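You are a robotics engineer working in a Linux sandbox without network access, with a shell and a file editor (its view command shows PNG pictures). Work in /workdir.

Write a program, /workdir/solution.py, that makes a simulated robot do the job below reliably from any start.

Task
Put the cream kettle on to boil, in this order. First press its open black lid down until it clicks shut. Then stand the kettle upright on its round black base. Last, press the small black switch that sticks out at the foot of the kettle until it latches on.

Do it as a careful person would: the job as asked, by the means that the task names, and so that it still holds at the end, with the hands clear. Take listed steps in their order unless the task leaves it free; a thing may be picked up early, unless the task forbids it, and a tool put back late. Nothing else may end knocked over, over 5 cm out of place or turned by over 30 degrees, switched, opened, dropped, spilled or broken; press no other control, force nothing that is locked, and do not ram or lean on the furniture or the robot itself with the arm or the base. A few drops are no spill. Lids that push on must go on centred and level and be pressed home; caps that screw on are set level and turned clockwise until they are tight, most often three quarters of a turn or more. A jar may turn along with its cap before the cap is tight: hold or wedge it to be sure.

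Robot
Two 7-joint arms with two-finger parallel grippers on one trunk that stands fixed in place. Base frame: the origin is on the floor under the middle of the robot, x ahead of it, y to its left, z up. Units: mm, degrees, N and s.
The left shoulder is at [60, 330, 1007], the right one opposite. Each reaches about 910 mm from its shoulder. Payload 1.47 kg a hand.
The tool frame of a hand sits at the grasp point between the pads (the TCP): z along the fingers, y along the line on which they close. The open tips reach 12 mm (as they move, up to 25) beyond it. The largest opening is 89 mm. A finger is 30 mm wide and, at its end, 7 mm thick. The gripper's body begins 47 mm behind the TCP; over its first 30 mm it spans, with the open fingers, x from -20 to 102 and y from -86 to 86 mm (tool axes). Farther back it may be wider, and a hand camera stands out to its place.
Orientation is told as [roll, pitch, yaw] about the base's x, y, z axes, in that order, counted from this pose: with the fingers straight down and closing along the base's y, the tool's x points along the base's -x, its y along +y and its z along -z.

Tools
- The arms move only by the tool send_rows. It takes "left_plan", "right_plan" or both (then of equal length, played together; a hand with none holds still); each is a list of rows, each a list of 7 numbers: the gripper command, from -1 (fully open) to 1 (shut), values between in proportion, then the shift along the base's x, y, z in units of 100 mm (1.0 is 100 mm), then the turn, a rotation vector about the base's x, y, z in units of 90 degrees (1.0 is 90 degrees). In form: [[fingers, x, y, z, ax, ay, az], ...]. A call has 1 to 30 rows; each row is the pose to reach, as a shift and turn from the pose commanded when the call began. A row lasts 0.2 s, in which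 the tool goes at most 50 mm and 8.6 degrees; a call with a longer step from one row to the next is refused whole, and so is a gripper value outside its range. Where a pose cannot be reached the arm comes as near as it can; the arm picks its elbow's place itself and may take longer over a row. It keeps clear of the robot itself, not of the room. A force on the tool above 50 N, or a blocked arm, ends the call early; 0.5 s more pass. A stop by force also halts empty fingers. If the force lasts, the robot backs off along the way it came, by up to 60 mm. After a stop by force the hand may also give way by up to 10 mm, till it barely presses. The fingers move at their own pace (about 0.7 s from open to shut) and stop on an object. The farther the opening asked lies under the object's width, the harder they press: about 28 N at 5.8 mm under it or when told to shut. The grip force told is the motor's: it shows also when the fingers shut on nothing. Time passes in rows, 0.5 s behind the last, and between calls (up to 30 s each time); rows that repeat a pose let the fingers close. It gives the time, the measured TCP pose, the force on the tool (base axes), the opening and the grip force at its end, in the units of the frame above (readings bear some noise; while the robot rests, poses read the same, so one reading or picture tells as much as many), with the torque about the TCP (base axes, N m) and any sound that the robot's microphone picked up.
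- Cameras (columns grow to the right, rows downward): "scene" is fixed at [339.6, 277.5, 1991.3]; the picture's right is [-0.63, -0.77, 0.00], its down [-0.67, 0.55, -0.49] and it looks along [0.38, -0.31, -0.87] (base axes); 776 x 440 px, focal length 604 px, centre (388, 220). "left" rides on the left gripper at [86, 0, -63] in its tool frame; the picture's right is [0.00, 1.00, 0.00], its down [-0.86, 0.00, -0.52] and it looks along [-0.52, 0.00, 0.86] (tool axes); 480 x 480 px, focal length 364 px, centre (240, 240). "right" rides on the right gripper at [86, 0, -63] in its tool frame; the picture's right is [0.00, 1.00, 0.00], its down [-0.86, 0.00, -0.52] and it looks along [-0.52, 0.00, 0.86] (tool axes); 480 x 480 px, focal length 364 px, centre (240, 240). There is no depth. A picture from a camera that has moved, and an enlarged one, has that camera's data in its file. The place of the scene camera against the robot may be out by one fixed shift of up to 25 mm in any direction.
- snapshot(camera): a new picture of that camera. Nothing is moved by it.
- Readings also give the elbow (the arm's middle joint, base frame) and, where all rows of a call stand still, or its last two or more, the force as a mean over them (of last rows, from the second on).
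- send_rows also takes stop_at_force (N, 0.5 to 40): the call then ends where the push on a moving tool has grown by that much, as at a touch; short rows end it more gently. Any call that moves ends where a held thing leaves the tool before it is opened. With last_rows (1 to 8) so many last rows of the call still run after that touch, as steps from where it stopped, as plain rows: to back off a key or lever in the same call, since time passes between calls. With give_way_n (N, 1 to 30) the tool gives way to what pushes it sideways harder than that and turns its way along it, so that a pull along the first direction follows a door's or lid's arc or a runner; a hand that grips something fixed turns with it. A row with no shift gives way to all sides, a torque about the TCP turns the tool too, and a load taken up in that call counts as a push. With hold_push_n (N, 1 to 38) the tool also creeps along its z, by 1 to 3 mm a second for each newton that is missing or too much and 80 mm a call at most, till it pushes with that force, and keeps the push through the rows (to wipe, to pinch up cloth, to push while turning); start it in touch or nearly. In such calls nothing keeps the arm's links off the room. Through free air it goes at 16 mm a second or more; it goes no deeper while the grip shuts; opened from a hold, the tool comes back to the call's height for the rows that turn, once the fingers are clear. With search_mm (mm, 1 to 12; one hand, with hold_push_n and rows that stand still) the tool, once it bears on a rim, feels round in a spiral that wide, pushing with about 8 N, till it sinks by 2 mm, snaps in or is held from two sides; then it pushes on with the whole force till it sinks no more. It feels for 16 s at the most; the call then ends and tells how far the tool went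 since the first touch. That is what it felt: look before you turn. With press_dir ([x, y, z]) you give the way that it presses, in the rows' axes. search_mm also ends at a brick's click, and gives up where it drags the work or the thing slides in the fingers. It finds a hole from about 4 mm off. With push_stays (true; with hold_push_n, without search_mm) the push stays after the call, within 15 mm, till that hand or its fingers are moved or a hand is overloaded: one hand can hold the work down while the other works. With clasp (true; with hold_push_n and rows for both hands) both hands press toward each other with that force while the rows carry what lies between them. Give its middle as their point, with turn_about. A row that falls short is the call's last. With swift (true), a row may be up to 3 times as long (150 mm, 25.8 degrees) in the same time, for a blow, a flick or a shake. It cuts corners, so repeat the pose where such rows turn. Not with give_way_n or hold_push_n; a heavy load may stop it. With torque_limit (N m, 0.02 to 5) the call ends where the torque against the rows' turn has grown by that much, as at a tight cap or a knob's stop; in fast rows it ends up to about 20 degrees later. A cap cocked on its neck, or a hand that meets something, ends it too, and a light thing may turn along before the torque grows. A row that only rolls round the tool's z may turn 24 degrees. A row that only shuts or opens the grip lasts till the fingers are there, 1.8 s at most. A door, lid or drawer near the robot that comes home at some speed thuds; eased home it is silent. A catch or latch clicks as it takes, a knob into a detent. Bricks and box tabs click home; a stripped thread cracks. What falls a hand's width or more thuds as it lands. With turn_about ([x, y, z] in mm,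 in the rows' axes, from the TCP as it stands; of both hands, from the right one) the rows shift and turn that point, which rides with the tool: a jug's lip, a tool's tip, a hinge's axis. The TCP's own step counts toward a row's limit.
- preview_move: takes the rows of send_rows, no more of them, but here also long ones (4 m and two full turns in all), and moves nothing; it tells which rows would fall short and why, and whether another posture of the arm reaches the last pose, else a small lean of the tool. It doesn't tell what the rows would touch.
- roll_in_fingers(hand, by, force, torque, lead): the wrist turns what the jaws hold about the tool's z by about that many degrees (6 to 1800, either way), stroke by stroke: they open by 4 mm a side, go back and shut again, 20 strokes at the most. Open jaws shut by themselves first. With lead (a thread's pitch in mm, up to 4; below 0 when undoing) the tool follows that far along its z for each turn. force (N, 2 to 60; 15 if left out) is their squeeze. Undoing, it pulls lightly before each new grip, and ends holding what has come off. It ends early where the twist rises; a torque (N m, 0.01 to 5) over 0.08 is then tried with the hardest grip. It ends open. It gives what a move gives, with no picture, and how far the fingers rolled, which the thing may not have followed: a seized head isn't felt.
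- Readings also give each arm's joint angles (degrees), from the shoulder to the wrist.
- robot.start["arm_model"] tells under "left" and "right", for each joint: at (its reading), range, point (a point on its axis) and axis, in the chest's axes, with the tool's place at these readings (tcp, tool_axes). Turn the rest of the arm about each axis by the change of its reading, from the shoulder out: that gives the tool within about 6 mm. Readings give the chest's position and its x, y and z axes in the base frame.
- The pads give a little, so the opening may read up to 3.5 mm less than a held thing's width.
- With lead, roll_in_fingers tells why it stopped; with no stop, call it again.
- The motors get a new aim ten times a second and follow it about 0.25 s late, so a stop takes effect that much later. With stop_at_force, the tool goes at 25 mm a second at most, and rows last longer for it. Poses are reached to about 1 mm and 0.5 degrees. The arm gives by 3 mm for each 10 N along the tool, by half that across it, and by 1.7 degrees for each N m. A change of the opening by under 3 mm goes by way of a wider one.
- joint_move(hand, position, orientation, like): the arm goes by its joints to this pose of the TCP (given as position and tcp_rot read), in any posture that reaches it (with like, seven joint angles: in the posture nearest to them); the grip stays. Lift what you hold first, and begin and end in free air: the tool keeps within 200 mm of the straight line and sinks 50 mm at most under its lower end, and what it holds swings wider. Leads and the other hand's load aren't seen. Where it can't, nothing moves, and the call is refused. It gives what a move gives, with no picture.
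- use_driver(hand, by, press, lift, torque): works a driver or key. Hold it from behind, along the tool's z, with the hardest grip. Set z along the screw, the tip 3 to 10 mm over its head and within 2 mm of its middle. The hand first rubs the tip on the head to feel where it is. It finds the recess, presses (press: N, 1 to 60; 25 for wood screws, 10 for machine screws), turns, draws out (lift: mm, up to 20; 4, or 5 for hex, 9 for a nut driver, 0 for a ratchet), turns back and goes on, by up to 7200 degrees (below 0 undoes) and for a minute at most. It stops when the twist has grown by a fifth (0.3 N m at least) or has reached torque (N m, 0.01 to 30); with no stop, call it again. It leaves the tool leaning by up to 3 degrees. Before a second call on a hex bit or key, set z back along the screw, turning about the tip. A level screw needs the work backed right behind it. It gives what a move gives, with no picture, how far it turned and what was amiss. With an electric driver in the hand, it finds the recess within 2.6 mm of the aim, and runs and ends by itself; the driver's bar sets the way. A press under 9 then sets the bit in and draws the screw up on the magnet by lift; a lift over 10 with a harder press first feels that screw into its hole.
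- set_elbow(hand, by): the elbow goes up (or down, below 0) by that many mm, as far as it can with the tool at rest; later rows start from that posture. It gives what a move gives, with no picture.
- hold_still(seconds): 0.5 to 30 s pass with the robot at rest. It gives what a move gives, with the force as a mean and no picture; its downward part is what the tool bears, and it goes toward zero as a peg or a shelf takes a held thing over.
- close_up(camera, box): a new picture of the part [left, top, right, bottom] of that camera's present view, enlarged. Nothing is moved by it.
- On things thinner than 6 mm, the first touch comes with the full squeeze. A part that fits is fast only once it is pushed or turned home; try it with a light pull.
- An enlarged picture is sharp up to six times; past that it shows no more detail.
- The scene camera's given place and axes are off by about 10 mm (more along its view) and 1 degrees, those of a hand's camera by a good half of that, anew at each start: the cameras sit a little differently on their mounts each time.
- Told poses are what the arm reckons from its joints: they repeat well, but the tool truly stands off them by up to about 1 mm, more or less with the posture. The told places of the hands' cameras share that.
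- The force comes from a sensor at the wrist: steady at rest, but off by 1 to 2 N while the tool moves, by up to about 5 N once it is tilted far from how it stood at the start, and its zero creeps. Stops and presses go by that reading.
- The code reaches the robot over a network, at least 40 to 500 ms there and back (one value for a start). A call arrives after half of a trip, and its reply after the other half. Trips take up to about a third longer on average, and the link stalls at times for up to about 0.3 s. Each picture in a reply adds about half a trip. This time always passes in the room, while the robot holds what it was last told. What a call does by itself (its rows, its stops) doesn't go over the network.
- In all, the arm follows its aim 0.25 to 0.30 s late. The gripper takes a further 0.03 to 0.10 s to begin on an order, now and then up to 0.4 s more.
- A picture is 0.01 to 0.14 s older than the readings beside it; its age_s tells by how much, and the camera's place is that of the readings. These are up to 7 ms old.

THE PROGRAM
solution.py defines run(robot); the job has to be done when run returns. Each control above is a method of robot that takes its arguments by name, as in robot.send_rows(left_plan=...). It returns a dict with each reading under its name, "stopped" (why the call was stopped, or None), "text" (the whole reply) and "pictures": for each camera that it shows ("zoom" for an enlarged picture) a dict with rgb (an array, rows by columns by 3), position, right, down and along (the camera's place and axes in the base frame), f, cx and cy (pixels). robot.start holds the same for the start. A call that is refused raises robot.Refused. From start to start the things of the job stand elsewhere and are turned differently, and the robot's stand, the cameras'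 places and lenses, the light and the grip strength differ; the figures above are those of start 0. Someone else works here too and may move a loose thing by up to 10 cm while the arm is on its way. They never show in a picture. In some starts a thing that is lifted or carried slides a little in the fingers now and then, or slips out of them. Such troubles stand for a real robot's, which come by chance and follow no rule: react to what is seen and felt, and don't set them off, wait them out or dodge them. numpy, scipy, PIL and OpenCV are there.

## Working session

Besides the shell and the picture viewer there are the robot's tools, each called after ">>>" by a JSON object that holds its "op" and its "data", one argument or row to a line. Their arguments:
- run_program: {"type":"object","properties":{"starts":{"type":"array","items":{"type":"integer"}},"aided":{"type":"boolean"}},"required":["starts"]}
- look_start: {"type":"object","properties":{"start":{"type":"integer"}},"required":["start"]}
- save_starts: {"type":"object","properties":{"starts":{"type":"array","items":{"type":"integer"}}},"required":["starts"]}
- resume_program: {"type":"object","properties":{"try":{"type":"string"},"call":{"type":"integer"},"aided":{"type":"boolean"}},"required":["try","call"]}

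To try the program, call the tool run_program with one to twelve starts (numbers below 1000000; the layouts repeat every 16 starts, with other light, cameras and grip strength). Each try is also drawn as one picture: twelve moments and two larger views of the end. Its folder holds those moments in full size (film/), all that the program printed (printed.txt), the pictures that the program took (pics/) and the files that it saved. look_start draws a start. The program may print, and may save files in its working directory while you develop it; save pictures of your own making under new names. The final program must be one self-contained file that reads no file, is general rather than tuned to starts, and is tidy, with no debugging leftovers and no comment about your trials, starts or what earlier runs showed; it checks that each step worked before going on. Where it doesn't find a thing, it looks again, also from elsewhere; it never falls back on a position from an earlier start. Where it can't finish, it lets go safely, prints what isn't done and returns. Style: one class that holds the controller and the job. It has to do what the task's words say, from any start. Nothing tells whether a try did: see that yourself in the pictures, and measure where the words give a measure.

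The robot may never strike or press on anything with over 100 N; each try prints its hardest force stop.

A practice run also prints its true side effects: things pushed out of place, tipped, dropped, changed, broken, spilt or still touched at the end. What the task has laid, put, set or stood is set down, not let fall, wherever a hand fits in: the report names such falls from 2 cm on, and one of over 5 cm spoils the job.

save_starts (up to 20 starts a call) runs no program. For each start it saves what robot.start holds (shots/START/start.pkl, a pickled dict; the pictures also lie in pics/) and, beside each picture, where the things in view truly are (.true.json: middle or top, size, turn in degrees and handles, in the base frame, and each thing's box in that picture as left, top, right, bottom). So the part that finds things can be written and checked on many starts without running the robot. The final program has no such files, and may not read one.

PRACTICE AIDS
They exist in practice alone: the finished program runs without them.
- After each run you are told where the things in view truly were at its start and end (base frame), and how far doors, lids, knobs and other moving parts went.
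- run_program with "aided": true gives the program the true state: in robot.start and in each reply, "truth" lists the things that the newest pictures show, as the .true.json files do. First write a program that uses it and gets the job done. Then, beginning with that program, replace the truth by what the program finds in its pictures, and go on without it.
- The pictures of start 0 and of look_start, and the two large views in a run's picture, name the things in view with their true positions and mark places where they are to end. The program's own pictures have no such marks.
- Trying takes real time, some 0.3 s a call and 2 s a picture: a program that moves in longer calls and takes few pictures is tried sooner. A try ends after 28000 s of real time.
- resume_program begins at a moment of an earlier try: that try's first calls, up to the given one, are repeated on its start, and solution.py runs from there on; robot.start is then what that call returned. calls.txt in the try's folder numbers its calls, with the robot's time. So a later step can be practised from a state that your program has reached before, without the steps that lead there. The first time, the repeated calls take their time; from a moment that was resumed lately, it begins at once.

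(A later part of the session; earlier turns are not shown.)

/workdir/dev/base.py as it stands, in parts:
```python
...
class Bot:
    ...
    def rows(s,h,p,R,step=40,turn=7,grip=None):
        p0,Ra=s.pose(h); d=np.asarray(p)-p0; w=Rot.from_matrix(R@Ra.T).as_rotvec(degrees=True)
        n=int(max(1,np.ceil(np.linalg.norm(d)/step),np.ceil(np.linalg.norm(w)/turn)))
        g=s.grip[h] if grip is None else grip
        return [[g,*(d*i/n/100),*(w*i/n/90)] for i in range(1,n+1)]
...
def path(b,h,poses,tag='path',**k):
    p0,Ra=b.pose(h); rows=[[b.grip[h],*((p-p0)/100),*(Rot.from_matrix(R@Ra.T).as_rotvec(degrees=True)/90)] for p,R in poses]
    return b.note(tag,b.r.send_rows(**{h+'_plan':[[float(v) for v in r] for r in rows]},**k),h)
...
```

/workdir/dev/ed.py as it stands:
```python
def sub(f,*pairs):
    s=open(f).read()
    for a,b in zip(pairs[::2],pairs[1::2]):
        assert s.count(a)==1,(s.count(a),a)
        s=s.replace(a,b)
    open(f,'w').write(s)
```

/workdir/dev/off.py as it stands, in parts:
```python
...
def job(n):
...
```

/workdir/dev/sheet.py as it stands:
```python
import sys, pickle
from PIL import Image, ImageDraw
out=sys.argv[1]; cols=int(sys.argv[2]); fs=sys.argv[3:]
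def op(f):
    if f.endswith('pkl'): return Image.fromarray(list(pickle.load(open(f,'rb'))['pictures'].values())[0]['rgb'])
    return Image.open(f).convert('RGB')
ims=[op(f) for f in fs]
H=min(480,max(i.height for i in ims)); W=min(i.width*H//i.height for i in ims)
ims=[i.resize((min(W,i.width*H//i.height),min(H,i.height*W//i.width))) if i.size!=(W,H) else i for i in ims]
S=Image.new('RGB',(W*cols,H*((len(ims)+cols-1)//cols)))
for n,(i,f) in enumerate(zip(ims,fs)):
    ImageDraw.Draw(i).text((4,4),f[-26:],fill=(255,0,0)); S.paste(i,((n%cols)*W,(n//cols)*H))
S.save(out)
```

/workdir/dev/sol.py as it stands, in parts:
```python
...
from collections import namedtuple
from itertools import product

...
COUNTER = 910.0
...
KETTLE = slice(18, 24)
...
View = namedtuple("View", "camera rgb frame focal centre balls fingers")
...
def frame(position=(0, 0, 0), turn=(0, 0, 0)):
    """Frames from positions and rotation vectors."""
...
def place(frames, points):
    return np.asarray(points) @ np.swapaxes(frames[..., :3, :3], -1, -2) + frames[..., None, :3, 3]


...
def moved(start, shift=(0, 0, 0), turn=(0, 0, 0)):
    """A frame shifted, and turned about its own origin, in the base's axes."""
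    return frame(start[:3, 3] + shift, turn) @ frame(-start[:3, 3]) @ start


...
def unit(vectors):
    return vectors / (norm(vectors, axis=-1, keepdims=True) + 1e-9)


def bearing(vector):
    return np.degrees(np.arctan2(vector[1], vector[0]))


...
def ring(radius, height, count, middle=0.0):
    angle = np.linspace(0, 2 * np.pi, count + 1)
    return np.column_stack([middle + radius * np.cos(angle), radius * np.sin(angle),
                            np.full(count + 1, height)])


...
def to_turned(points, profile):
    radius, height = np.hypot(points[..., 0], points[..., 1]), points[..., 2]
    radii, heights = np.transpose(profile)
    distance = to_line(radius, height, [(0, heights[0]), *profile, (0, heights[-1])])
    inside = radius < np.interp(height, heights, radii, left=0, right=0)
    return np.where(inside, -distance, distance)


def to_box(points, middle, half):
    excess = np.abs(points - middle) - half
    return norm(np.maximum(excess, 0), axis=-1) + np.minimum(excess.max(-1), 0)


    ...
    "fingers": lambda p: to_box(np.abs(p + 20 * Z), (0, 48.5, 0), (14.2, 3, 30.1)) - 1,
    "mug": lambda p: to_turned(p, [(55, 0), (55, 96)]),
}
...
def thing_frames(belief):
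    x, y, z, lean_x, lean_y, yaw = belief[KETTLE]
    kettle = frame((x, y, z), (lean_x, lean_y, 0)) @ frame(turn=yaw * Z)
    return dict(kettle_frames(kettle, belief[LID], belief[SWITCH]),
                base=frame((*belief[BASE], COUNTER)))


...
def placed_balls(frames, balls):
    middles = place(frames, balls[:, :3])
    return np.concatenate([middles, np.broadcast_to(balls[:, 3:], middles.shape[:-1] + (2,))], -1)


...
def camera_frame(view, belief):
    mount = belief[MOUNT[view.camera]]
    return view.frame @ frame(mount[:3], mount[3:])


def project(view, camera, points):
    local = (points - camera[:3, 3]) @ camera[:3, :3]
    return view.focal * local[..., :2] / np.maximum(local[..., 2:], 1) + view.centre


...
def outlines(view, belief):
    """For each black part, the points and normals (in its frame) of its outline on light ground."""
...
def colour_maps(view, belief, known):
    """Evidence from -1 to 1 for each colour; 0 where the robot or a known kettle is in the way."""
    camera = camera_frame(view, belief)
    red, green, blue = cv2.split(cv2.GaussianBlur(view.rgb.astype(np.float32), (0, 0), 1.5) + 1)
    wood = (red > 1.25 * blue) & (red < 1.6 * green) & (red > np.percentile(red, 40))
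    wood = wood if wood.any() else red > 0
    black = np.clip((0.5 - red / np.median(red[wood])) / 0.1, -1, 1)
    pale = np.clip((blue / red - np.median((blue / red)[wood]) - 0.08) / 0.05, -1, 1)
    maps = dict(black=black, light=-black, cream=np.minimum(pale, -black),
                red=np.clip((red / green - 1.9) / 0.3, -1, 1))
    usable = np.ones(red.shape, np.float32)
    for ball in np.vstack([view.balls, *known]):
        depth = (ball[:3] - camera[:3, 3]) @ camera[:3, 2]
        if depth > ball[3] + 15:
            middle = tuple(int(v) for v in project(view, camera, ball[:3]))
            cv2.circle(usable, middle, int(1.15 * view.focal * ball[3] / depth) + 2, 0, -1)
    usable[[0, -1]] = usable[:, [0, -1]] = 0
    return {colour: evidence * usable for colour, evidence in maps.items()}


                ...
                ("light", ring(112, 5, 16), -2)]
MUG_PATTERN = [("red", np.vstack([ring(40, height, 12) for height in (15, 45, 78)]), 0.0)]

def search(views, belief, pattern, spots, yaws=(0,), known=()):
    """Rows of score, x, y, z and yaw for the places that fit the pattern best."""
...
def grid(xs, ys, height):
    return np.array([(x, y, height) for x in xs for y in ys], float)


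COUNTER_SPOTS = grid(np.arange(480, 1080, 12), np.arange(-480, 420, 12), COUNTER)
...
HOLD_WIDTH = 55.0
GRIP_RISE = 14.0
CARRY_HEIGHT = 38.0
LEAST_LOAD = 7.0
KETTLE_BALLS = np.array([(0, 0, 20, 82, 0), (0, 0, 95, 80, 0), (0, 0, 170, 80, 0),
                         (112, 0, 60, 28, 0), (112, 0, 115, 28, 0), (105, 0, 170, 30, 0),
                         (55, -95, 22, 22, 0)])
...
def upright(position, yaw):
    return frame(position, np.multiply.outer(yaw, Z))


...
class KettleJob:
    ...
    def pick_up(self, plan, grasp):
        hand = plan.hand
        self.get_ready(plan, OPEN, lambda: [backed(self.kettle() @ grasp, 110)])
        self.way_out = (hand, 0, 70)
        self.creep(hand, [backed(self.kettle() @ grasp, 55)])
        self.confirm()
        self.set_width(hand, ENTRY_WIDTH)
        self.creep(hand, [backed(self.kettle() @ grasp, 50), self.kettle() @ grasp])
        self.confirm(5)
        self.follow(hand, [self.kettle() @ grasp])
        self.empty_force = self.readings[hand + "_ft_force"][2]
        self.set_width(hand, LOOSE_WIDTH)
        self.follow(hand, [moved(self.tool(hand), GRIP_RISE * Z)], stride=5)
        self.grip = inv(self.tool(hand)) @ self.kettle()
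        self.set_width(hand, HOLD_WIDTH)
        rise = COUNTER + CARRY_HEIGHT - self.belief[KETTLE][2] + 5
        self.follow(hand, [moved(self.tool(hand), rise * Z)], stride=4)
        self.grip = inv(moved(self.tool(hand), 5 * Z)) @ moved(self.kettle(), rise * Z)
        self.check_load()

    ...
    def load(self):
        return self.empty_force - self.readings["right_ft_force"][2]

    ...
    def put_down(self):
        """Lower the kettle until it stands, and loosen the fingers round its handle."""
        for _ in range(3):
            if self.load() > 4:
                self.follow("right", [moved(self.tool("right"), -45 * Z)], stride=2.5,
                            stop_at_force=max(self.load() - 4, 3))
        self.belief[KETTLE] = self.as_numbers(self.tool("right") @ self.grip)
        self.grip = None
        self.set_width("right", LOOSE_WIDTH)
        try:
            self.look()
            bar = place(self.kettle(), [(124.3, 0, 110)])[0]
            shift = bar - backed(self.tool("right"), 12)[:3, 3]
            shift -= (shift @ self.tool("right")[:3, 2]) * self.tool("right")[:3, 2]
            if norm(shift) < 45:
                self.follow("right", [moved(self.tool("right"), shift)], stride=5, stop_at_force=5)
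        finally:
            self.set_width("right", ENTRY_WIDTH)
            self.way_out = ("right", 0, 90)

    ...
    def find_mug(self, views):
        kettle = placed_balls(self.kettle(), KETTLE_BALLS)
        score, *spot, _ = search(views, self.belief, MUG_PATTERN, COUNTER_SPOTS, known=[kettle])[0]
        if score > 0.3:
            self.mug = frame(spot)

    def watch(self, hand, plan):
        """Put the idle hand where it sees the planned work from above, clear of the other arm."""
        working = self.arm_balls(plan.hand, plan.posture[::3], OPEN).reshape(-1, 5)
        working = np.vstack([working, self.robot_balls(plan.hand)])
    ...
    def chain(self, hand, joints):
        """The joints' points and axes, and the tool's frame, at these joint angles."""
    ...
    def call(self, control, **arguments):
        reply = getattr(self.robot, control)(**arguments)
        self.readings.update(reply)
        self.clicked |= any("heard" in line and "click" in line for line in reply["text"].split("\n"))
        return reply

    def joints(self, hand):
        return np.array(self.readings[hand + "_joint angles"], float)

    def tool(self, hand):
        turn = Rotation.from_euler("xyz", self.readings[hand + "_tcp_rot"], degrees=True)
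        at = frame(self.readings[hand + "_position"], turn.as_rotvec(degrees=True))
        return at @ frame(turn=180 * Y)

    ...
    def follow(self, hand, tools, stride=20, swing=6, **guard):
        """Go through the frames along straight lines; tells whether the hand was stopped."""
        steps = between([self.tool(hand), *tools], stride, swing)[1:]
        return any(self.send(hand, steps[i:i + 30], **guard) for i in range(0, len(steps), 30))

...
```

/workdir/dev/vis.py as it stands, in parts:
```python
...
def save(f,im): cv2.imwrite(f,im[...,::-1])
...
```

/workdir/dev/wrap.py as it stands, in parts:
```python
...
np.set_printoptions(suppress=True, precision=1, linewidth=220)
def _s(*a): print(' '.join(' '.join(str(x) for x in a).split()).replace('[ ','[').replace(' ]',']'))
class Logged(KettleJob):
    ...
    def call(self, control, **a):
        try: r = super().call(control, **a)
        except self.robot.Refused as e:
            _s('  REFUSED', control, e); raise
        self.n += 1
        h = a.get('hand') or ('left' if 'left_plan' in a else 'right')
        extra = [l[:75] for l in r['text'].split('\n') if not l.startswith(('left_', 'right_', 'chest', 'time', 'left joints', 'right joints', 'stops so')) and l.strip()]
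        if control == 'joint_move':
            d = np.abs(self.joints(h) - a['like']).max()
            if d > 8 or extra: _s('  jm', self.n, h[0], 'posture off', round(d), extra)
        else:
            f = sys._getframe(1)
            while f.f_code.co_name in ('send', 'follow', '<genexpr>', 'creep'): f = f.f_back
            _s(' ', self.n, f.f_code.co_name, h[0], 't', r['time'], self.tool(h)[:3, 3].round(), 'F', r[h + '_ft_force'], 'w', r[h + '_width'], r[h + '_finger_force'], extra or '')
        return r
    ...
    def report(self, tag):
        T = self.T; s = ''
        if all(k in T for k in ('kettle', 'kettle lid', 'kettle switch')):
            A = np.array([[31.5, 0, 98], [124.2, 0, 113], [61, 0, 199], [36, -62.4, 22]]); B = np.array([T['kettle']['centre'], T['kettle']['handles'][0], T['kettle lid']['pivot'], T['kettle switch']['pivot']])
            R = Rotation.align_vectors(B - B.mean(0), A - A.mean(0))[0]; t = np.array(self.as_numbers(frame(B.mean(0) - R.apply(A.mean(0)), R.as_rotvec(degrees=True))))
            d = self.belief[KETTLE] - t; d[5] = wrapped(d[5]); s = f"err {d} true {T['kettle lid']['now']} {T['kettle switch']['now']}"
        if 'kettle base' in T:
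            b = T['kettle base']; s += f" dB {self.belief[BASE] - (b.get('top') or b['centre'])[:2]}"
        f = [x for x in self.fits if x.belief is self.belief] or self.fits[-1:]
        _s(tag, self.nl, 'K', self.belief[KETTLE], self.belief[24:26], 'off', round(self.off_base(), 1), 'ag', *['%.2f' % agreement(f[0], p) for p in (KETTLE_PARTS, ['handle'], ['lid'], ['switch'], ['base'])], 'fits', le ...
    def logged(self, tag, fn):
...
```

```bash
cd /workdir && head -60 runs/012_start19/printed.txt | cut -c1-210; grep -h "jm\|Setback\|REFUSED" runs/012_start17/printed.txt
```

```text
jm 2 l posture off 26 []
jm 3 l posture off 158 []
jm 5 r posture off 26 []
jm 6 r posture off 159 []
SURVEY 0 K [738.7 100. 909.9 0. -0. -185.7] [81.6 -0.2] off 401.0 ag 0.92 0.98 0.68 0.95 0.88 fits 5 err [-0.5 1. -0.2 -0.1 0.1 0.5] true 81.8 0.0 dB [0.3 0.2]
cams ['left', 'right', 'scene'] mug [648. -288.] base [886.3 -272.8]
PLAN the lid left [-19. 22. 76.] [-78. 37. 117. 111. -84. 33. 57.]
14 set_width l t 38.0 [457. 310. 1319.] F [0.7, 0.6, 0.6] w 0.0 22.8
LOOK 1 K [737.2 99.9 910. -0. 0. -185.9] [81.4 -0.5] off 400.5 ag 0.85 0.96 0.55 0.92 0.96 fits 2 err [-2. 0.9 -0.1 -0.2 0.1 0.2] true 81.8 0.0 dB [0. 1.]
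23 shut_lid l t 56.9 [735. 103. 1170.] F [0.7, 0.8, 0.0] w 0.0 22.7 ['heard: click']
24 shut_lid l t 58.8 [736. 104. 1160.] F [1.0, 0.7, 1.5] w 0.0 22.1 ['stopped in row 6 (left hand): the force on the tool changed by as much as w']
25 withdraw l t 61.0 [735. 103. 1249.] F [0.7, 0.7, 0.2] w 0.0 22.7
LOOK 2 K [737.5 100.3 909.9 -0. -0. -185.6] [-0.6 -1.] off 400.6 ag 0.93 0.96 0.67 0.76 0.96 fits 1 err [-1.6 1.3 -0.2 -0.2 0.1 0.5] true -0.0 0.0 dB [-0. 1.3]
PLAN the kettle's side right [738. 100. 910. -0. -0. -116.] [20. 35. 56. 91. -97. 79. 16.]
jm 29 l posture off 14 []
jm 30 l posture off 54 []
31 set_width l t 68.3 [556. 372. 1289.] F [0.7, 0.6, 0.7] w 88.9 0.1
32 set_width r t 70.9 [600. -196. 1290.] F [2.7, 0.3, 2.2] w 0.0 23.0
LOOK 3 K [737.9 99.7 909.4 -0. 0. -186.] [-1.2 2.7] off 399.8 ag 0.94 0.89 0.82 0.95 0.83 fits 1 err [-1.2 0.7 -0.6 -0.2 0.1 0.1] true -0.0 0.0 dB [-0.7 1.1]
39 shove r t 81.7 [619. 154. 1019.] F [2.2, -0.6, 0.7] w 0.0 22.7
LOOK 4 K [737.8 99.8 909.9 0. -0. -186.] [0.1 2.6] off 399.7 ag 0.90 0.86 0.64 0.87 0.90 fits 1 err [-1.3 0.8 -0.2 -0.2 0.1 0.1] true -0.0 0.0 dB [-1.1 1.1]
43 shove r t 91.0 [658. 0. 1020.] F [0.9, 0.3, 2.0] w 0.0 22.4
44 shove r t 92.0 [644. 8. 1020.] F [2.7, 0.0, 2.2] w 0.0 23.1
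45 withdraw r t 94.4 [608. -65. 1058.] F [2.2, 0.2, 1.8] w 0.0 22.6
LOOK 5 K [764.5 66.5 910.3 0. 0.1 -135.2] [-0.4 1.5] off 359.1 ag 0.89 0.91 0.71 0.95 0.96 fits 1 err [-2. 1.8 -0. 0. 0.3 0.3] true -0.0 0.0 dB [-1.3 1.1]
PLAN the handle right [-75 17 -10] [104. 50. -74. 97. -32. 47. 139.]
50 set_width r t 98.9 [609. -66. 1057.] F [2.4, 0.1, 2.0] w 88.9 0.0
Setback: the right arm has no clear way
LOOK 6 K [764.8 66.3 910.1 0. 0. -135.2] [-0.3 1.6] off 359.0 ag 0.95 0.94 0.86 0.95 0.95 fits 1 err [-1.7 1.6 -0.2 0. 0.3 0.2] true -0.0 0.0 dB [-1. 1.]
PLAN the handle right [-75 17 -10] [-78. -46. 111. 96. -39. 50. 143.]
LOOK 7 K [764.8 63.6 909.6 0. 0. -135.4] [0. 1.] off 360.1 ag 0.94 0.91 0.65 0.94 0.96 fits 1 err [-1.7 -1.1 -0.7 0. 0.3 0.1] true -0.0 0.0 dB [-1.1 -2.8]
61 pick_up r t 111.7 [641. -3. 1033.] F [2.0, -1.3, -0.1] w 88.9 0.1
LOOK 8 K [764.4 64. 909.9 -0. 0. -135.2] [-0. 2.9] off 360.3 ag 0.93 0.88 0.75 0.93 0.94 fits 1 err [-2.1 -0.7 -0.4 -0. 0.3 0.2] true -0.0 0.0 dB [-1.1 -2.5]
65 set_width r t 114.5 [641. -3. 1033.] F [2.2, -1.3, -0.2] w 79.6 0.0
66 pick_up r t 117.3 [686. -29. 1018.] F [2.1, -1.2, -0.5] w 79.6 0.1
LOOK 9 K [764.3 63.5 909.8 -0. 0. -135.4] [-0.1 2.9] off 359.7 ag 0.91 0.80 0.73 0.93 0.94 fits 1 err [-2.2 -1.2 -0.4 -0. 0.3 0.1] true -0.0 0.0 dB [-1.1 -2.4]
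70 pick_up r t 119.7 [686. -30. 1018.] F [1.9, -1.4, -0.3] w 79.6 0.0
71 set_width r t 121.1 [686. -30. 1018.] F [2.3, -0.7, 0.0] w 67.9 0.6
72 pick_up r t 122.3 [686. -29. 1030.] F [3.1, 0.1, -3.4] w 67.5 0.1
73 set_width r t 124.2 [686. -31. 1031.] F [1.0, -2.9, -0.2] w 60.1 14.5
74 pick_up r t 127.9 [685. -30. 1074.] F [1.7, -0.8, -14.1] w 59.7 13.0
LOOK 10 K [750.4 75.6 955.2 2.5 2. -128.7] [-0.2 3.1] off 375.9 ag 0.96 0.93 0.90 0.93 0.86 fits 1 err [-1.3 -1.5 -0.4 -0.2 0.4 0.1] true -0.0 0.0 dB [-1.2 -2.4]
78 glide r t 130.8 [682. -24. 1077.] F [2.3, -1.4, -14.3] w 59.7 13.5
79 glide r t 135.4 [762. -199. 1069.] F [2.0, -1.2, -13.7] w 59.7 12.9
LOOK 11 K [802.8 -82.3 948.2 1.3 1.6 -115.3] [-0.4 1.4] off 209.2 ag 0.91 0.85 0.77 0.93 0.94 fits 1 err [-1.3 -0.5 0.3 0.1 0.1 0.4] true -0.0 0.0 dB [-1.4 -1.9]
83 glide r t 138.9 [758. -197. 1071.] F [2.8, -1.1, -13.9] w 59.7 13.3
84 glide r t 144.1 [864. -396. 1070.] F [2.5, -1.1, -13.6] w 59.7 13.8
LOOK 12 K [876.2 -273.4 947.7 -0.1 1.2 -101.2] [-0.5 2.8] off 8.3 ag 0.91 0.72 0.80 0.93 0.94 fits 1 err [-1.7 -1.4 0.5 -0.4 0.3 0.2] true -0.0 0.0 dB [-1.6 -2.]
88 glide r t 146.9 [861. -395. 1070.] F [2.2, -1.5, -13.1] w 59.7 13.1
89 glide r t 148.1 [870. -398. 1070.] F [2.4, -0.9, -13.0] w 59.7 13.5
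LOOK 13 K [882.3 -274.6 948.8 0.2 0.3 -99.8] [-0.3 3.] off 2.3 ag 0.90 0.64 0.80 0.93 0.95 fits 1 err [-1.3 -1.4 0.7 -0.4 0.3 0.2] true -0.0 0.0 dB [-1.4 -2.1]
93 glide r t 151.9 [872. -398. 1059.] F [2.4, -1.2, -13.3] w 59.7 13.0
LOOK 14 K [881.1 -275.9 936.5 -0.3 0.6 -99.2] [-0.2 3.1] off 3.6 ag 0.88 0.59 0.78 0.93 0.96 fits 1 err [-2.4 -2.2 0.1 -0.6 0.7 0.2] true -0.0 0.0 dB [-1.4 -2.1]
97 glide r t 154.5 [874. -398. 1060.] F [2.6, -1.2, -13.3] w 59.7 13.4
LOOK 15 K [884.2 -275.2 937.9 0. 0.3 -98.9] [-0.2 3.1] off 0.5 ag 0.89 0.61 0.80 0.93 0.96 fits 1 err [-1.4 -2.1 0.3 -0.7 0.2 0.2] true -0.0 0.0 dB [-1.3 -2.2]
101 put_down r t 158.2 [874. -399. 1048.] F [3.0, -2.7, -7.3] w 59.7 13.8 ['stopped in row 9 (right hand): the force on the tool changed by as much as ']
102 put_down r t 159.4 [874. -399. 1048.] F [2.6, -2.2, -6.7] w 59.7 13.5 ['stopped in row 3 (right hand): the force on the tool changed by as much as ']
103 put_down r t 160.6 [874. -399. 1048.] F [2.9, -2.7, -6.6] w 59.7 13.4 ['stopped in row 3 (right hand): the force on the tool changed by as much as ']
104 set_width r t 163.3 [875. -399. 1047.] F [2.6, -1.3, 0.7] w 68.2 0.0
LOOK 16 K [885. -276.2 926.2 -0.5 0.5 -99.] [-0.1 3.1] off 1.2 ag 0.80 0.49 0.80 0.75 0.94 fits 1 err [-1.4 -2.1 0.1 -0.6 0.5 0.] true -0.0 0.0 dB [-1.3 -2.]
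jm 2 l posture off 30 []
jm 3 l posture off 54 []
jm 5 r posture off 173 []
jm 6 r posture off 159 []
jm 17 l posture off 10 []
jm 18 l posture off 27 []
jm 39 r posture off 35 []
jm 96 r posture off 10 []
jm 99 r posture off 24 []
```

View /workdir/runs/012_start19/film.png

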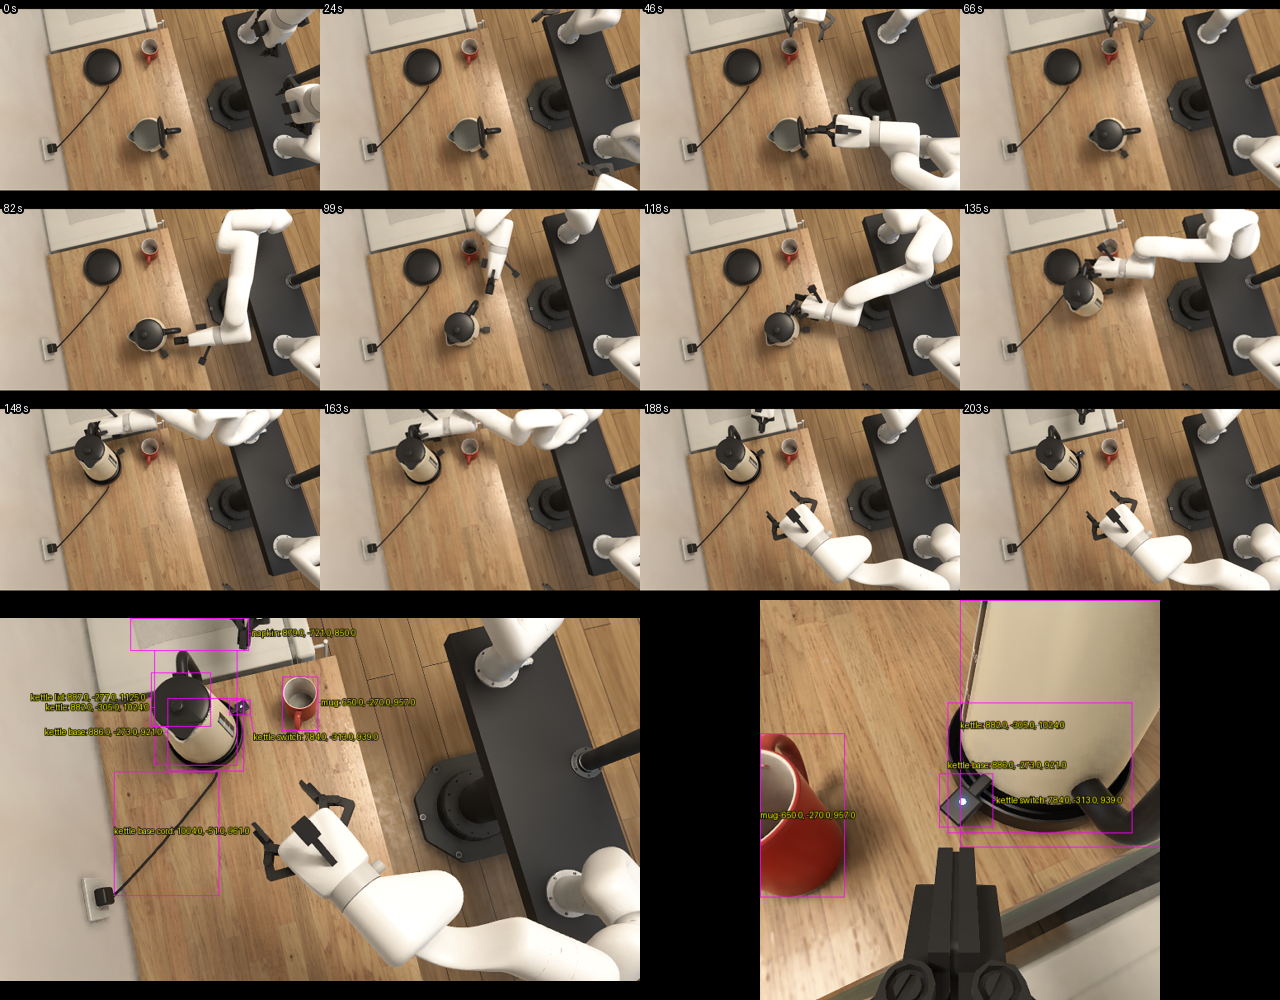

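```bash
cd /workdir/dev && python - <<'E'
from ed import sub
sub('sol.py',
'''    "mug": lambda p: to_turned(p, [(55, 0), (55, 96)]),''',
'''    "mug": lambda p: np.minimum(to_turned(p, [(48, 0), (48, 96)]),
                                to_box(p, (60, 0, 50), (20, 16, 38))),''',
'''MUG_PATTERN = [("red", np.vstack([ring(40, height, 12) for height in (15, 45, 78)]), 0.0)]''',
'''MUG_PATTERN = [("red", np.vstack([ring(40, height, 12) for height in (15, 45, 78)]), 0.0),
               ("red", np.array([(52, 0, 76), (62, 0, 72), (70, 0, 62), (71, 0, 48)]), -0.7)]''',
'''        score, *spot, _ = search(views, self.belief, MUG_PATTERN, COUNTER_SPOTS, known=[kettle])[0]
        if score > 0.3:
            self.mug = frame(spot)
''',
'''        score, *spot, _ = search(views, self.belief, MUG_PATTERN[:1], COUNTER_SPOTS, [0], [kettle])[0]
        if score > 0.3:
            around = spot + grid(range(-12, 13, 3), range(-12, 13, 3), 0)
            _, *spot, yaw = search(views, self.belief, MUG_PATTERN, around, range(0, 360, 10),
                                   [kettle])[0]
            self.mug = upright(spot, yaw)
''',
'GRIP_RISE = 14.0','GRIP_RISE = 12.0',
'CARRY_HEIGHT = 38.0','CARRY_HEIGHT = 36.0',
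'''        rise = COUNTER + CARRY_HEIGHT - self.belief[KETTLE][2] + 5
''','''        rise = COUNTER + CARRY_HEIGHT - self.belief[KETTLE][2]
''',
'''        for _ in range(3):
            if self.load() > 4:
                self.follow("right", [moved(self.tool("right"), -45 * Z)], stride=2.5,
                            stop_at_force=max(self.load() - 4, 3))
''','''        if self.load() > 4:
            self.follow("right", [moved(self.tool("right"), -60 * Z)], stride=2.5,
                        stop_at_force=max(self.load() - 4, 3))
''')
sub('wrap.py',
"def _s(*a): print(' '.join(' '.join(str(x) for x in a).split()).replace('[ ','[').replace(' ]',']'))",
"""_print = print
def _s(*a):
    with open('log.txt', 'a') as f: f.write(' '.join(' '.join(str(x) for x in a).split()).replace('[ ','[').replace(' ]',']') + '\\n')
def print(*a): _print(*a); _s(*a)""",
"""            if d > 8 or extra: _s('  jm', self.n, h[0], 'posture off', round(d), extra)""",
"""            e = norm(self.chain(h, np.array(a['like']))[0][3] - self.chain(h, self.joints(h))[0][3])
            if d > 8 or extra: _s('  jm', self.n, h[0], 'off', round(d), 'elbow', round(e), 'from', j0.round(), 'want', np.round(a['like']), 'got', self.joints(h).round(), extra)""",
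"""        try: r = super().call(control, **a)""",
"""        if control == 'joint_move': j0 = self.joints(a['hand'])
        try: r = super().call(control, **a)""",
"""'fits', len(self.fits), s)""","""'fits', len(self.fits), s, 'mug', None if self.mug is None else np.round([*self.mug[:2, 3], bearing(self.mug[:3, 0])]))""")
E
cat > mk.sh <<'E'
#!/bin/bash
cd /workdir && cat dev/sol.py dev/wrap.py > solution.py && python -c "import ast;ast.parse(open('solution.py').read())" && echo ok
E
chmod +x mk.sh; cat > t1.py <<'E'
import pickle,sys,numpy as np
sys.path.insert(0,'/workdir/dev')
from sol import *
from off import job
j=job(3)
for d in ('011_start0','012_start17','012_start19'):
    import glob
    out=[]
    for f in sorted(glob.glob(f'/workdir/runs/{d}/look_*.pkl')):
        views,before,after,last=pickle.load(open(f,'rb')); views=[View(*v) for v in views]
        j.belief=after; j.mug=None; j.find_mug(views)
        out.append(None if j.mug is None else [int(round(x)) for x in (*j.mug[:2,3],bearing(j.mug[:3,0]))])
    print(d,out)
E
cat off.py | head -30; python t1.py
```

```text
"""offline: plan on the true places of the 16 layouts"""
import sys,time,pickle,json,glob
from sol import *
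class Fake:
    Refused=KeyError
def job(n):
    f=Fake(); f.start=pickle.load(open(f'../shots/{n}/start.pkl','rb')); j=KettleJob(f)
    T={}
    for p in glob.glob(f'../shots/{n}/pics/*.true.json'):
        for t in json.load(open(p))['things']: T[t['name']]=t
    k=T['kettle']; a=np.radians(k['yaw']); b=T['kettle base']; b=b.get('top') or b['centre']
    j.belief[KETTLE]=[k['centre'][0]-31.5*np.cos(a),k['centre'][1]-31.5*np.sin(a),910,0,0,k['yaw']]; j.belief[BASE]=b[:2]; j.found=True
    if 'mug' in T: j.mug=frame((*T['mug']['centre'][:2],910))
    return j
if __name__=='__main__':
  for n in map(int,sys.argv[1:]):
    j=job(n); t=time.time(); s=f"{n} {j.belief[KETTLE][[0,1,5]].round()} mug {j.mug is not None}"
    p=j.choose('lid',0,sorted(j.lid_options(),key=lambda o:o[0])); s+=f" lid {p.hand} {np.round(p.choice)}"; j.belief[LID]=0
    for i in range(4):
        try: p=j.choose('h',80,j.carry_options()); break
        except RuntimeError:
            q=j.choose('s',0,sorted(j.shove_options(),key=lambda o:o[0])); j.belief[KETTLE]=j.as_numbers(j.kettle()@q.choice[1]); s+=f" | shove {q.hand} {j.belief[KETTLE][[0,1,5]].round()}"
    g,h=p.choice; skew=wrapped(bearing(g[:3,2])-180); st=j.stretch('right',j.chain('right',p.posture)[2])
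    s+=f" | skew {skew:.0f} pitch {-np.degrees(np.arcsin(g[2,2])):.0f} head {h:.0f} str {st[:4].max():.0f} {st[-6:].max():.0f} q {p.posture[0].round()} {p.posture[-3].round()} gap {j.room_gap(j.link_balls('right',p.posture),False).min():.0f}"
    j.belief[KETTLE]=[*j.belief[BASE],927,0,0,h-180-skew]
    p=j.choose('sw',0,sorted(j.switch_options(),key=lambda o:o[0])); s+=f" sw {np.round(p.choice)} {time.time()-t:.0f}s"
    print(' '.join(s.replace('.',' ').split()),flush=True)
011_start0 [[597, -288, 70], [597, -291, 80], [597, -291, 70], [600, -291, 80], [588, -276, 70], None, None, [597, -294, 80], [612, -285, 140], [588, -300, 110], [588, -300, 100], [591, -300, 110], [597, -297, 110], [597, -309, 70], [597, -297, 90], [597, -294, 90], [597, -288, 70]]
012_start17 [None, None, None, None, None, None, None, None, [588, -294, 80], [594, -291, 70], [591, -291, 70], [588, -297, 70], [594, -291, 70], None, None, None]
012_start19 [[648, -288, 70], None, None, [645, -291, 70], [645, -288, 70], [633, -288, 60], [645, -288, 70], [645, -291, 70], [645, -294, 70], None, None, [642, -288, 90], [645, -291, 70], [645, -291, 70], [645, -291, 70], [645, -294, 70], [645, -294, 70], [645, -294, 70], [642, -294, 70], None, [633, -282, 60]]
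```

```bash
cd /workdir/dev && python sheet.py /tmp/s.png 3 ../runs/012_start17/look_00.pkl ../runs/012_start17/look_03.pkl; grep "cams" ../runs/012_start17/printed.txt
```

```text
cams ['left', 'right', 'scene'] mug None base [906.2 -297.1]Traceback (most recent call last):
  File "/workdir/dev/sheet.py", line 7, in <module>
    ims=[op(f) for f in fs]
         ~~^^^
  File "/workdir/dev/sheet.py", line 5, in op
    if f.endswith('pkl'): return Image.fromarray(list(pickle.load(open(f,'rb'))['pictures'].values())[0]['rgb'])
                                                      ~~~~~~~~~~~~~~~~~~~~~~~~~^^^^^^^^^^^^
TypeError: tuple indices must be integers or slices, not str
```

View /tmp/s.png

```text
The path /tmp/s.png does not exist. Please provide a valid path.
```

```bash
cd /workdir/dev && cat > lk.py <<'E'
"""lk.py run_dir n [n...] : draw the looks with the believed outlines"""
import sys,pickle
from sol import *
from PIL import Image
d=sys.argv[1]; rows=[]
for n in sys.argv[2:]:
    views,before,after,last=pickle.load(open(f'/workdir/runs/{d}/look_{int(n):02d}.pkl','rb')); views=[View(*v) for v in views]
    row=np.zeros((480,480*2+776,3),np.uint8); x=0
    for v in views:
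        im=np.ascontiguousarray(v.rgb).copy(); fr=dict(thing_frames(last),**v.fingers)
        for part,(p,_) in outlines(v,last).items():
            for u in project(v,camera_frame(v,last),place(fr[part],p)): im[int(u[1]),int(u[0])]=(0,255,0)
        row[:im.shape[0],x:x+im.shape[1]]=im; x+=im.shape[1]
    rows.append(row)
Image.fromarray(np.vstack(rows)).save('/tmp/s.png')
E
python lk.py 012_start17 0 3
```

```text
(no output)
```

View /tmp/s.png

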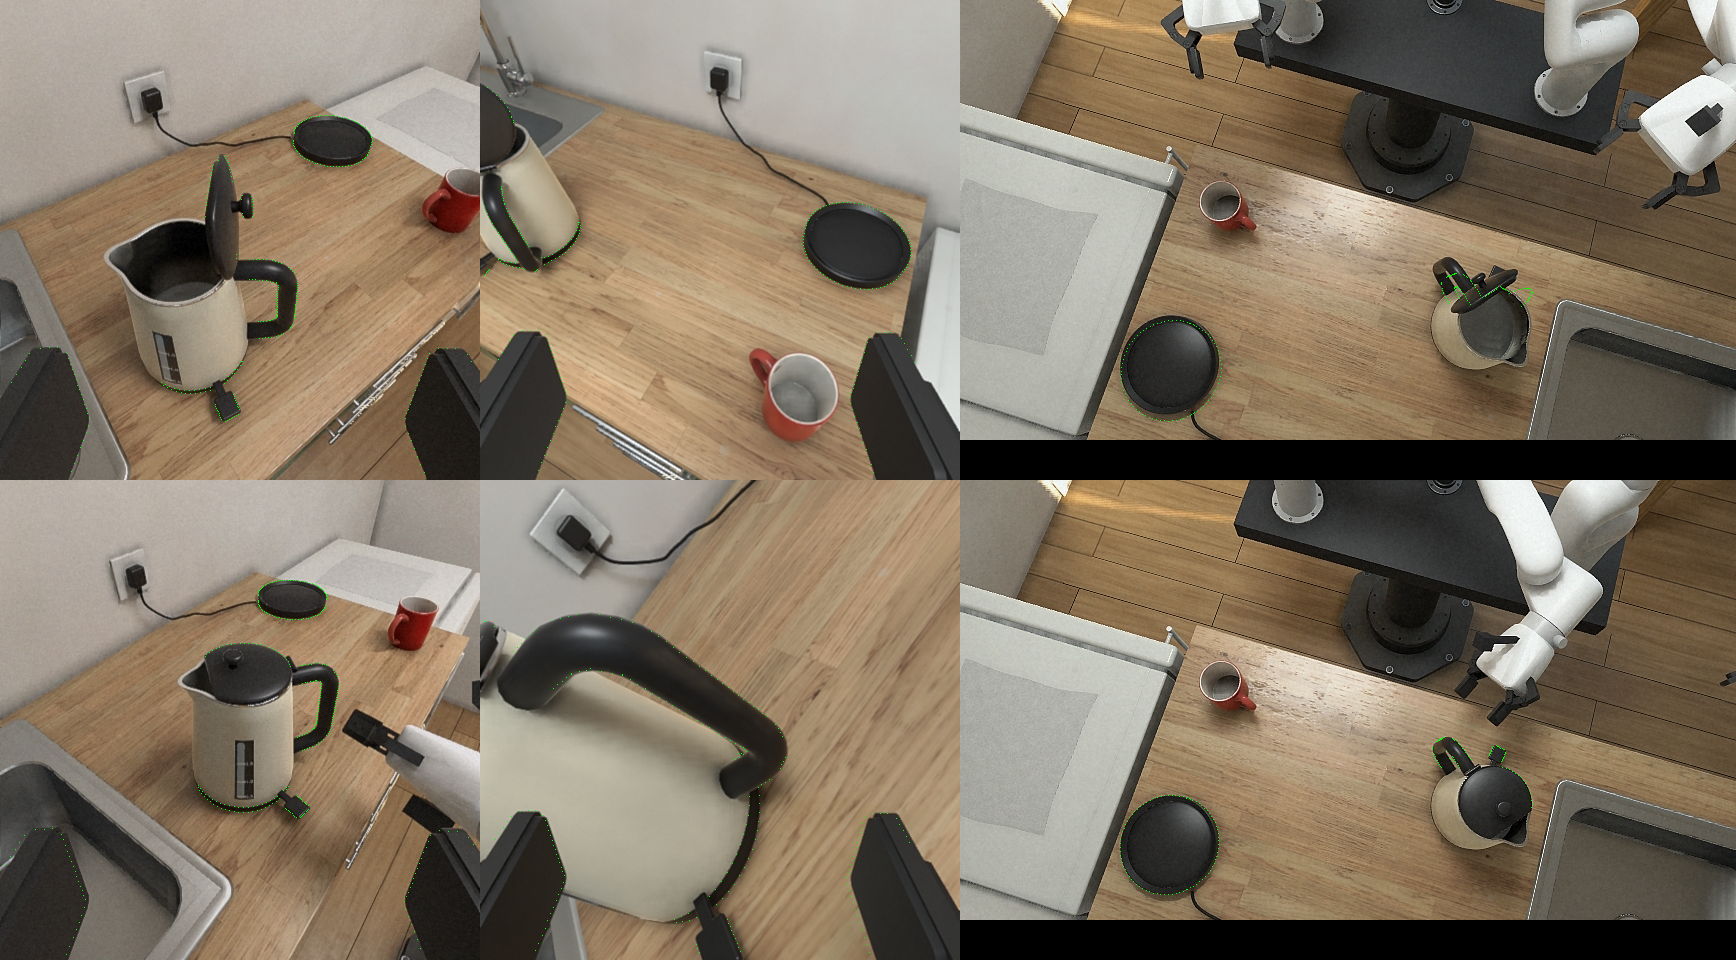

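```bash
cd /workdir/dev && cat > t2.py <<'E'
import pickle,sys,glob
from sol import *
np.set_printoptions(precision=2,suppress=True,linewidth=200)
for d,xy in (('011_start0',(595,-288)),('012_start17',(595,-288)),('012_start19',(645,-288))):
  for n in (0,3,5,9):
    views,before,after,last=pickle.load(open(f'/workdir/runs/{d}/look_{n:02d}.pkl','rb')); views=[View(*v) for v in views]
    s=f'{d} {n}'
    for v in views:
        cam=camera_frame(v,after); pts=MUG_PATTERN[0][1]; sh=unit((cam[:3,3]-(*xy,910))*(1,1,0))@unit(pts*(1,1,0)).T>0
        u=project(v,cam,pts[sh]+(*xy,910)).astype(int); ok=((u>0)&(u<np.array(v.rgb.shape[1::-1]))).all(1); u=u[ok]
        im=cv2.GaussianBlur(v.rgb.astype(np.float32),(0,0),1.5)+1; r=im[...,0]/im[...,1]
        sc=search([v],after,MUG_PATTERN[:1],np.array([(*xy,910.)]))[0,0]
        s+=f' | {v.camera[0]} {sc:.2f} {np.percentile(r[u[:,1],u[:,0]],[20,50,80]) if len(u) else ""} wood {np.percentile(r,[75,97])}'
    print(s)
E
python t2.py
```

```text
011_start0 0 | l 0.59 [2.44 3.86 5.9 ] wood [1.31 1.39] | r 0.00 [1.56 1.93 2.42] wood [1.28 1.34] | s 0.59 [1.98 2.6  3.64] wood [1.26 1.34]
011_start0 3 | l 0.48 [1.85 3.32 5.34] wood [1.32 1.39] | r 0.00  wood [1.28 1.35] | s 0.00 [0.99 1.01 1.03] wood [1.24 1.32]
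011_start0 5 | l 0.00 [1.06 1.13 1.15] wood [1.31 1.38] | r 0.00  wood [1.3  1.39] | s 0.28 [1.8  2.36 3.18] wood [1.24 1.33]
011_start0 9 | l 0.47 [1.79 3.41 5.68] wood [1.32 1.39] | r 0.00  wood [1.14 1.31] | s 0.11 [1.06 1.69 3.42] wood [1.26 1.33]
012_start17 0 | l 0.62 [2.3  3.91 5.51] wood [1.23 1.3 ] | r -0.18 [1.49 1.78 2.19] wood [1.2  1.25] | s -0.31 [1.43 1.63 2.11] wood [1.21 1.29]
012_start17 3 | l 0.41 [1.64 3.4  4.87] wood [1.22 1.29] | r 0.00  wood [1.19 1.22] | s -0.38 [1.42 1.62 2.12] wood [1.22 1.3 ]
012_start17 5 | l 0.28 [1.62 3.2  4.31] wood [1.21 1.29] | r 0.00  wood [1.2  1.23] | s -0.26 [1.36 1.74 2.07] wood [1.22 1.3 ]
012_start17 9 | l 0.51 [1.89 3.01 5.02] wood [1.23 1.29] | r 0.00  wood [1.01 1.18] | s -0.32 [1.47 1.68 2.11] wood [1.22 1.29]
012_start19 0 | l 0.50 [1.8  3.54 5.4 ] wood [1.27 1.33] | r 0.10 [1.51 2.01 2.65] wood [1.27 1.33] | s -0.12 [1.52 1.7  2.34] wood [1.28 1.34]
012_start19 3 | l 0.52 [1.84 3.2  4.96] wood [1.27 1.32] | r 0.00 [1.08 1.1  1.11] wood [1.26 1.31] | s -0.15 [1.53 1.75 2.28] wood [1.28 1.34]
012_start19 5 | l 0.12 [1.08 1.17 2.09] wood [1.27 1.32] | r 0.00  wood [1.26 1.31] | s -0.04 [1.43 1.8  2.46] wood [1.28 1.34]
012_start19 9 | l -0.08 [1.11 1.5  2.66] wood [1.26 1.32] | r 0.00  wood [1.27 1.32] | s -0.25 [1.5  1.63 2.29] wood [1.27 1.34]
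```

```bash
cd /workdir/dev && python - <<'E'
from ed import sub
sub('sol.py',
'''    maps = dict(black=black, light=-black, cream=np.minimum(pale, -black),
                red=np.clip((red / green - 1.9) / 0.3, -1, 1))
''','''    ruddy = np.clip((red / green / np.median((red / green)[wood]) - 1.18) / 0.15, -0.3, 1)
    maps = dict(black=black, light=-black, cream=np.minimum(pale, -black), red=ruddy)
''',
'''for height in (15, 45, 78)]), 0.0),''','''for height in (15, 45, 72)]), 0.2),''')
E
python t1.py; ./mk.sh
```

```text
011_start0 [[597, -288, 70], [594, -291, 80], [597, -291, 80], [594, -288, 70], [594, -276, 70], [600, -297, 70], [588, -231, 120], [594, -300, 70], [591, -300, 120], [594, -285, 120], [591, -291, 120], [591, -288, 120], [594, -297, 100], [597, -324, 70], [594, -300, 80], [597, -297, 110], [597, -300, 110]]
012_start17 [[597, -291, 70], [594, -288, 70], [594, -288, 70], [594, -288, 70], [594, -288, 70], [594, -297, 70], [597, -288, 70], [591, -282, 70], [591, -294, 90], [594, -294, 70], [594, -294, 70], [594, -294, 70], [594, -294, 70], [591, -294, 70], [591, -294, 70], [591, -288, 70]]
012_start19 [[651, -288, 80], [639, -291, 70], [639, -288, 70], [648, -288, 70], [648, -291, 80], [639, -285, 70], [648, -291, 70], [642, -291, 70], [645, -294, 70], [648, -291, 70], [642, -294, 70], [642, -279, 80], [642, -294, 70], [642, -294, 70], [642, -294, 70], [642, -294, 70], [642, -294, 70], [645, -291, 70], [642, -288, 70], [642, -297, 80], [639, -285, 70]]
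ok
```

```bash
cd /workdir/dev && python - <<'E'
from ed import sub
sub('sol.py',
'''        kettle = placed_balls(self.kettle(), KETTLE_BALLS)
        score, *spot, _ = search(views, self.belief, MUG_PATTERN[:1], COUNTER_SPOTS, [0], [kettle])[0]
        if score > 0.3:
            around = spot + grid(range(-12, 13, 3), range(-12, 13, 3), 0)
            _, *spot, yaw = search(views, self.belief, MUG_PATTERN, around, range(0, 360, 10),
                                   [kettle])[0]
            self.mug = upright(spot, yaw)
''','''        """Note where the mug stands if that fits clearly better than where it stood."""
        kettle = placed_balls(self.kettle(), KETTLE_BALLS)
        seek = partial(search, views, self.belief, known=[kettle])
        score, *spot, _ = seek(MUG_PATTERN[:1], COUNTER_SPOTS)[0]
        before = 0 if self.mug is None else seek(MUG_PATTERN[:1], self.mug[None, :3, 3])[0, 0]
        if score > max(before, 0) + 0.45:
            around = spot + grid(range(-12, 13, 3), range(-12, 13, 3), 0)
            _, *spot, yaw = seek(MUG_PATTERN, around, range(0, 360, 10))[0]
            self.mug = upright(spot, yaw)
''',
'from itertools import product','from functools import partial\nfrom itertools import product')
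sub('t1.py',"out=[]","out=[]; j.mug=None","j.belief=after; j.mug=None;","j.belief=after;")
E
python t1.py | cut -c1-400; ./mk.sh
```

```text
011_start0 [[597, -288, 70], [597, -288, 70], [597, -288, 70], [597, -288, 70], [597, -288, 70], [597, -288, 70], [597, -288, 70], [597, -288, 70], [597, -288, 70], [597, -288, 70], [597, -288, 70], [597, -288, 70], [597, -288, 70], [597, -288, 70], [597, -288, 70], [597, -288, 70], [597, -288, 70]]
012_start17 [[597, -291, 70], [597, -291, 70], [597, -291, 70], [597, -291, 70], [597, -291, 70], [597, -291, 70], [597, -291, 70], [597, -291, 70], [597, -291, 70], [597, -291, 70], [597, -291, 70], [597, -291, 70], [597, -291, 70], [597, -291, 70], [597, -291, 70], [597, -291, 70]]
012_start19 [[651, -288, 80], [651, -288, 80], [651, -288, 80], [651, -288, 80], [651, -288, 80], [651, -288, 80], [651, -288, 80], [651, -288, 80], [651, -288, 80], [651, -288, 80], [651, -288, 80], [651, -288, 80], [651, -288, 80], [651, -288, 80], [651, -288, 80], [651, -288, 80], [651, -288, 80], [651, -288, 80], [651, -288, 80], [651, -288, 80], [651, -288, 80]]
ok
```

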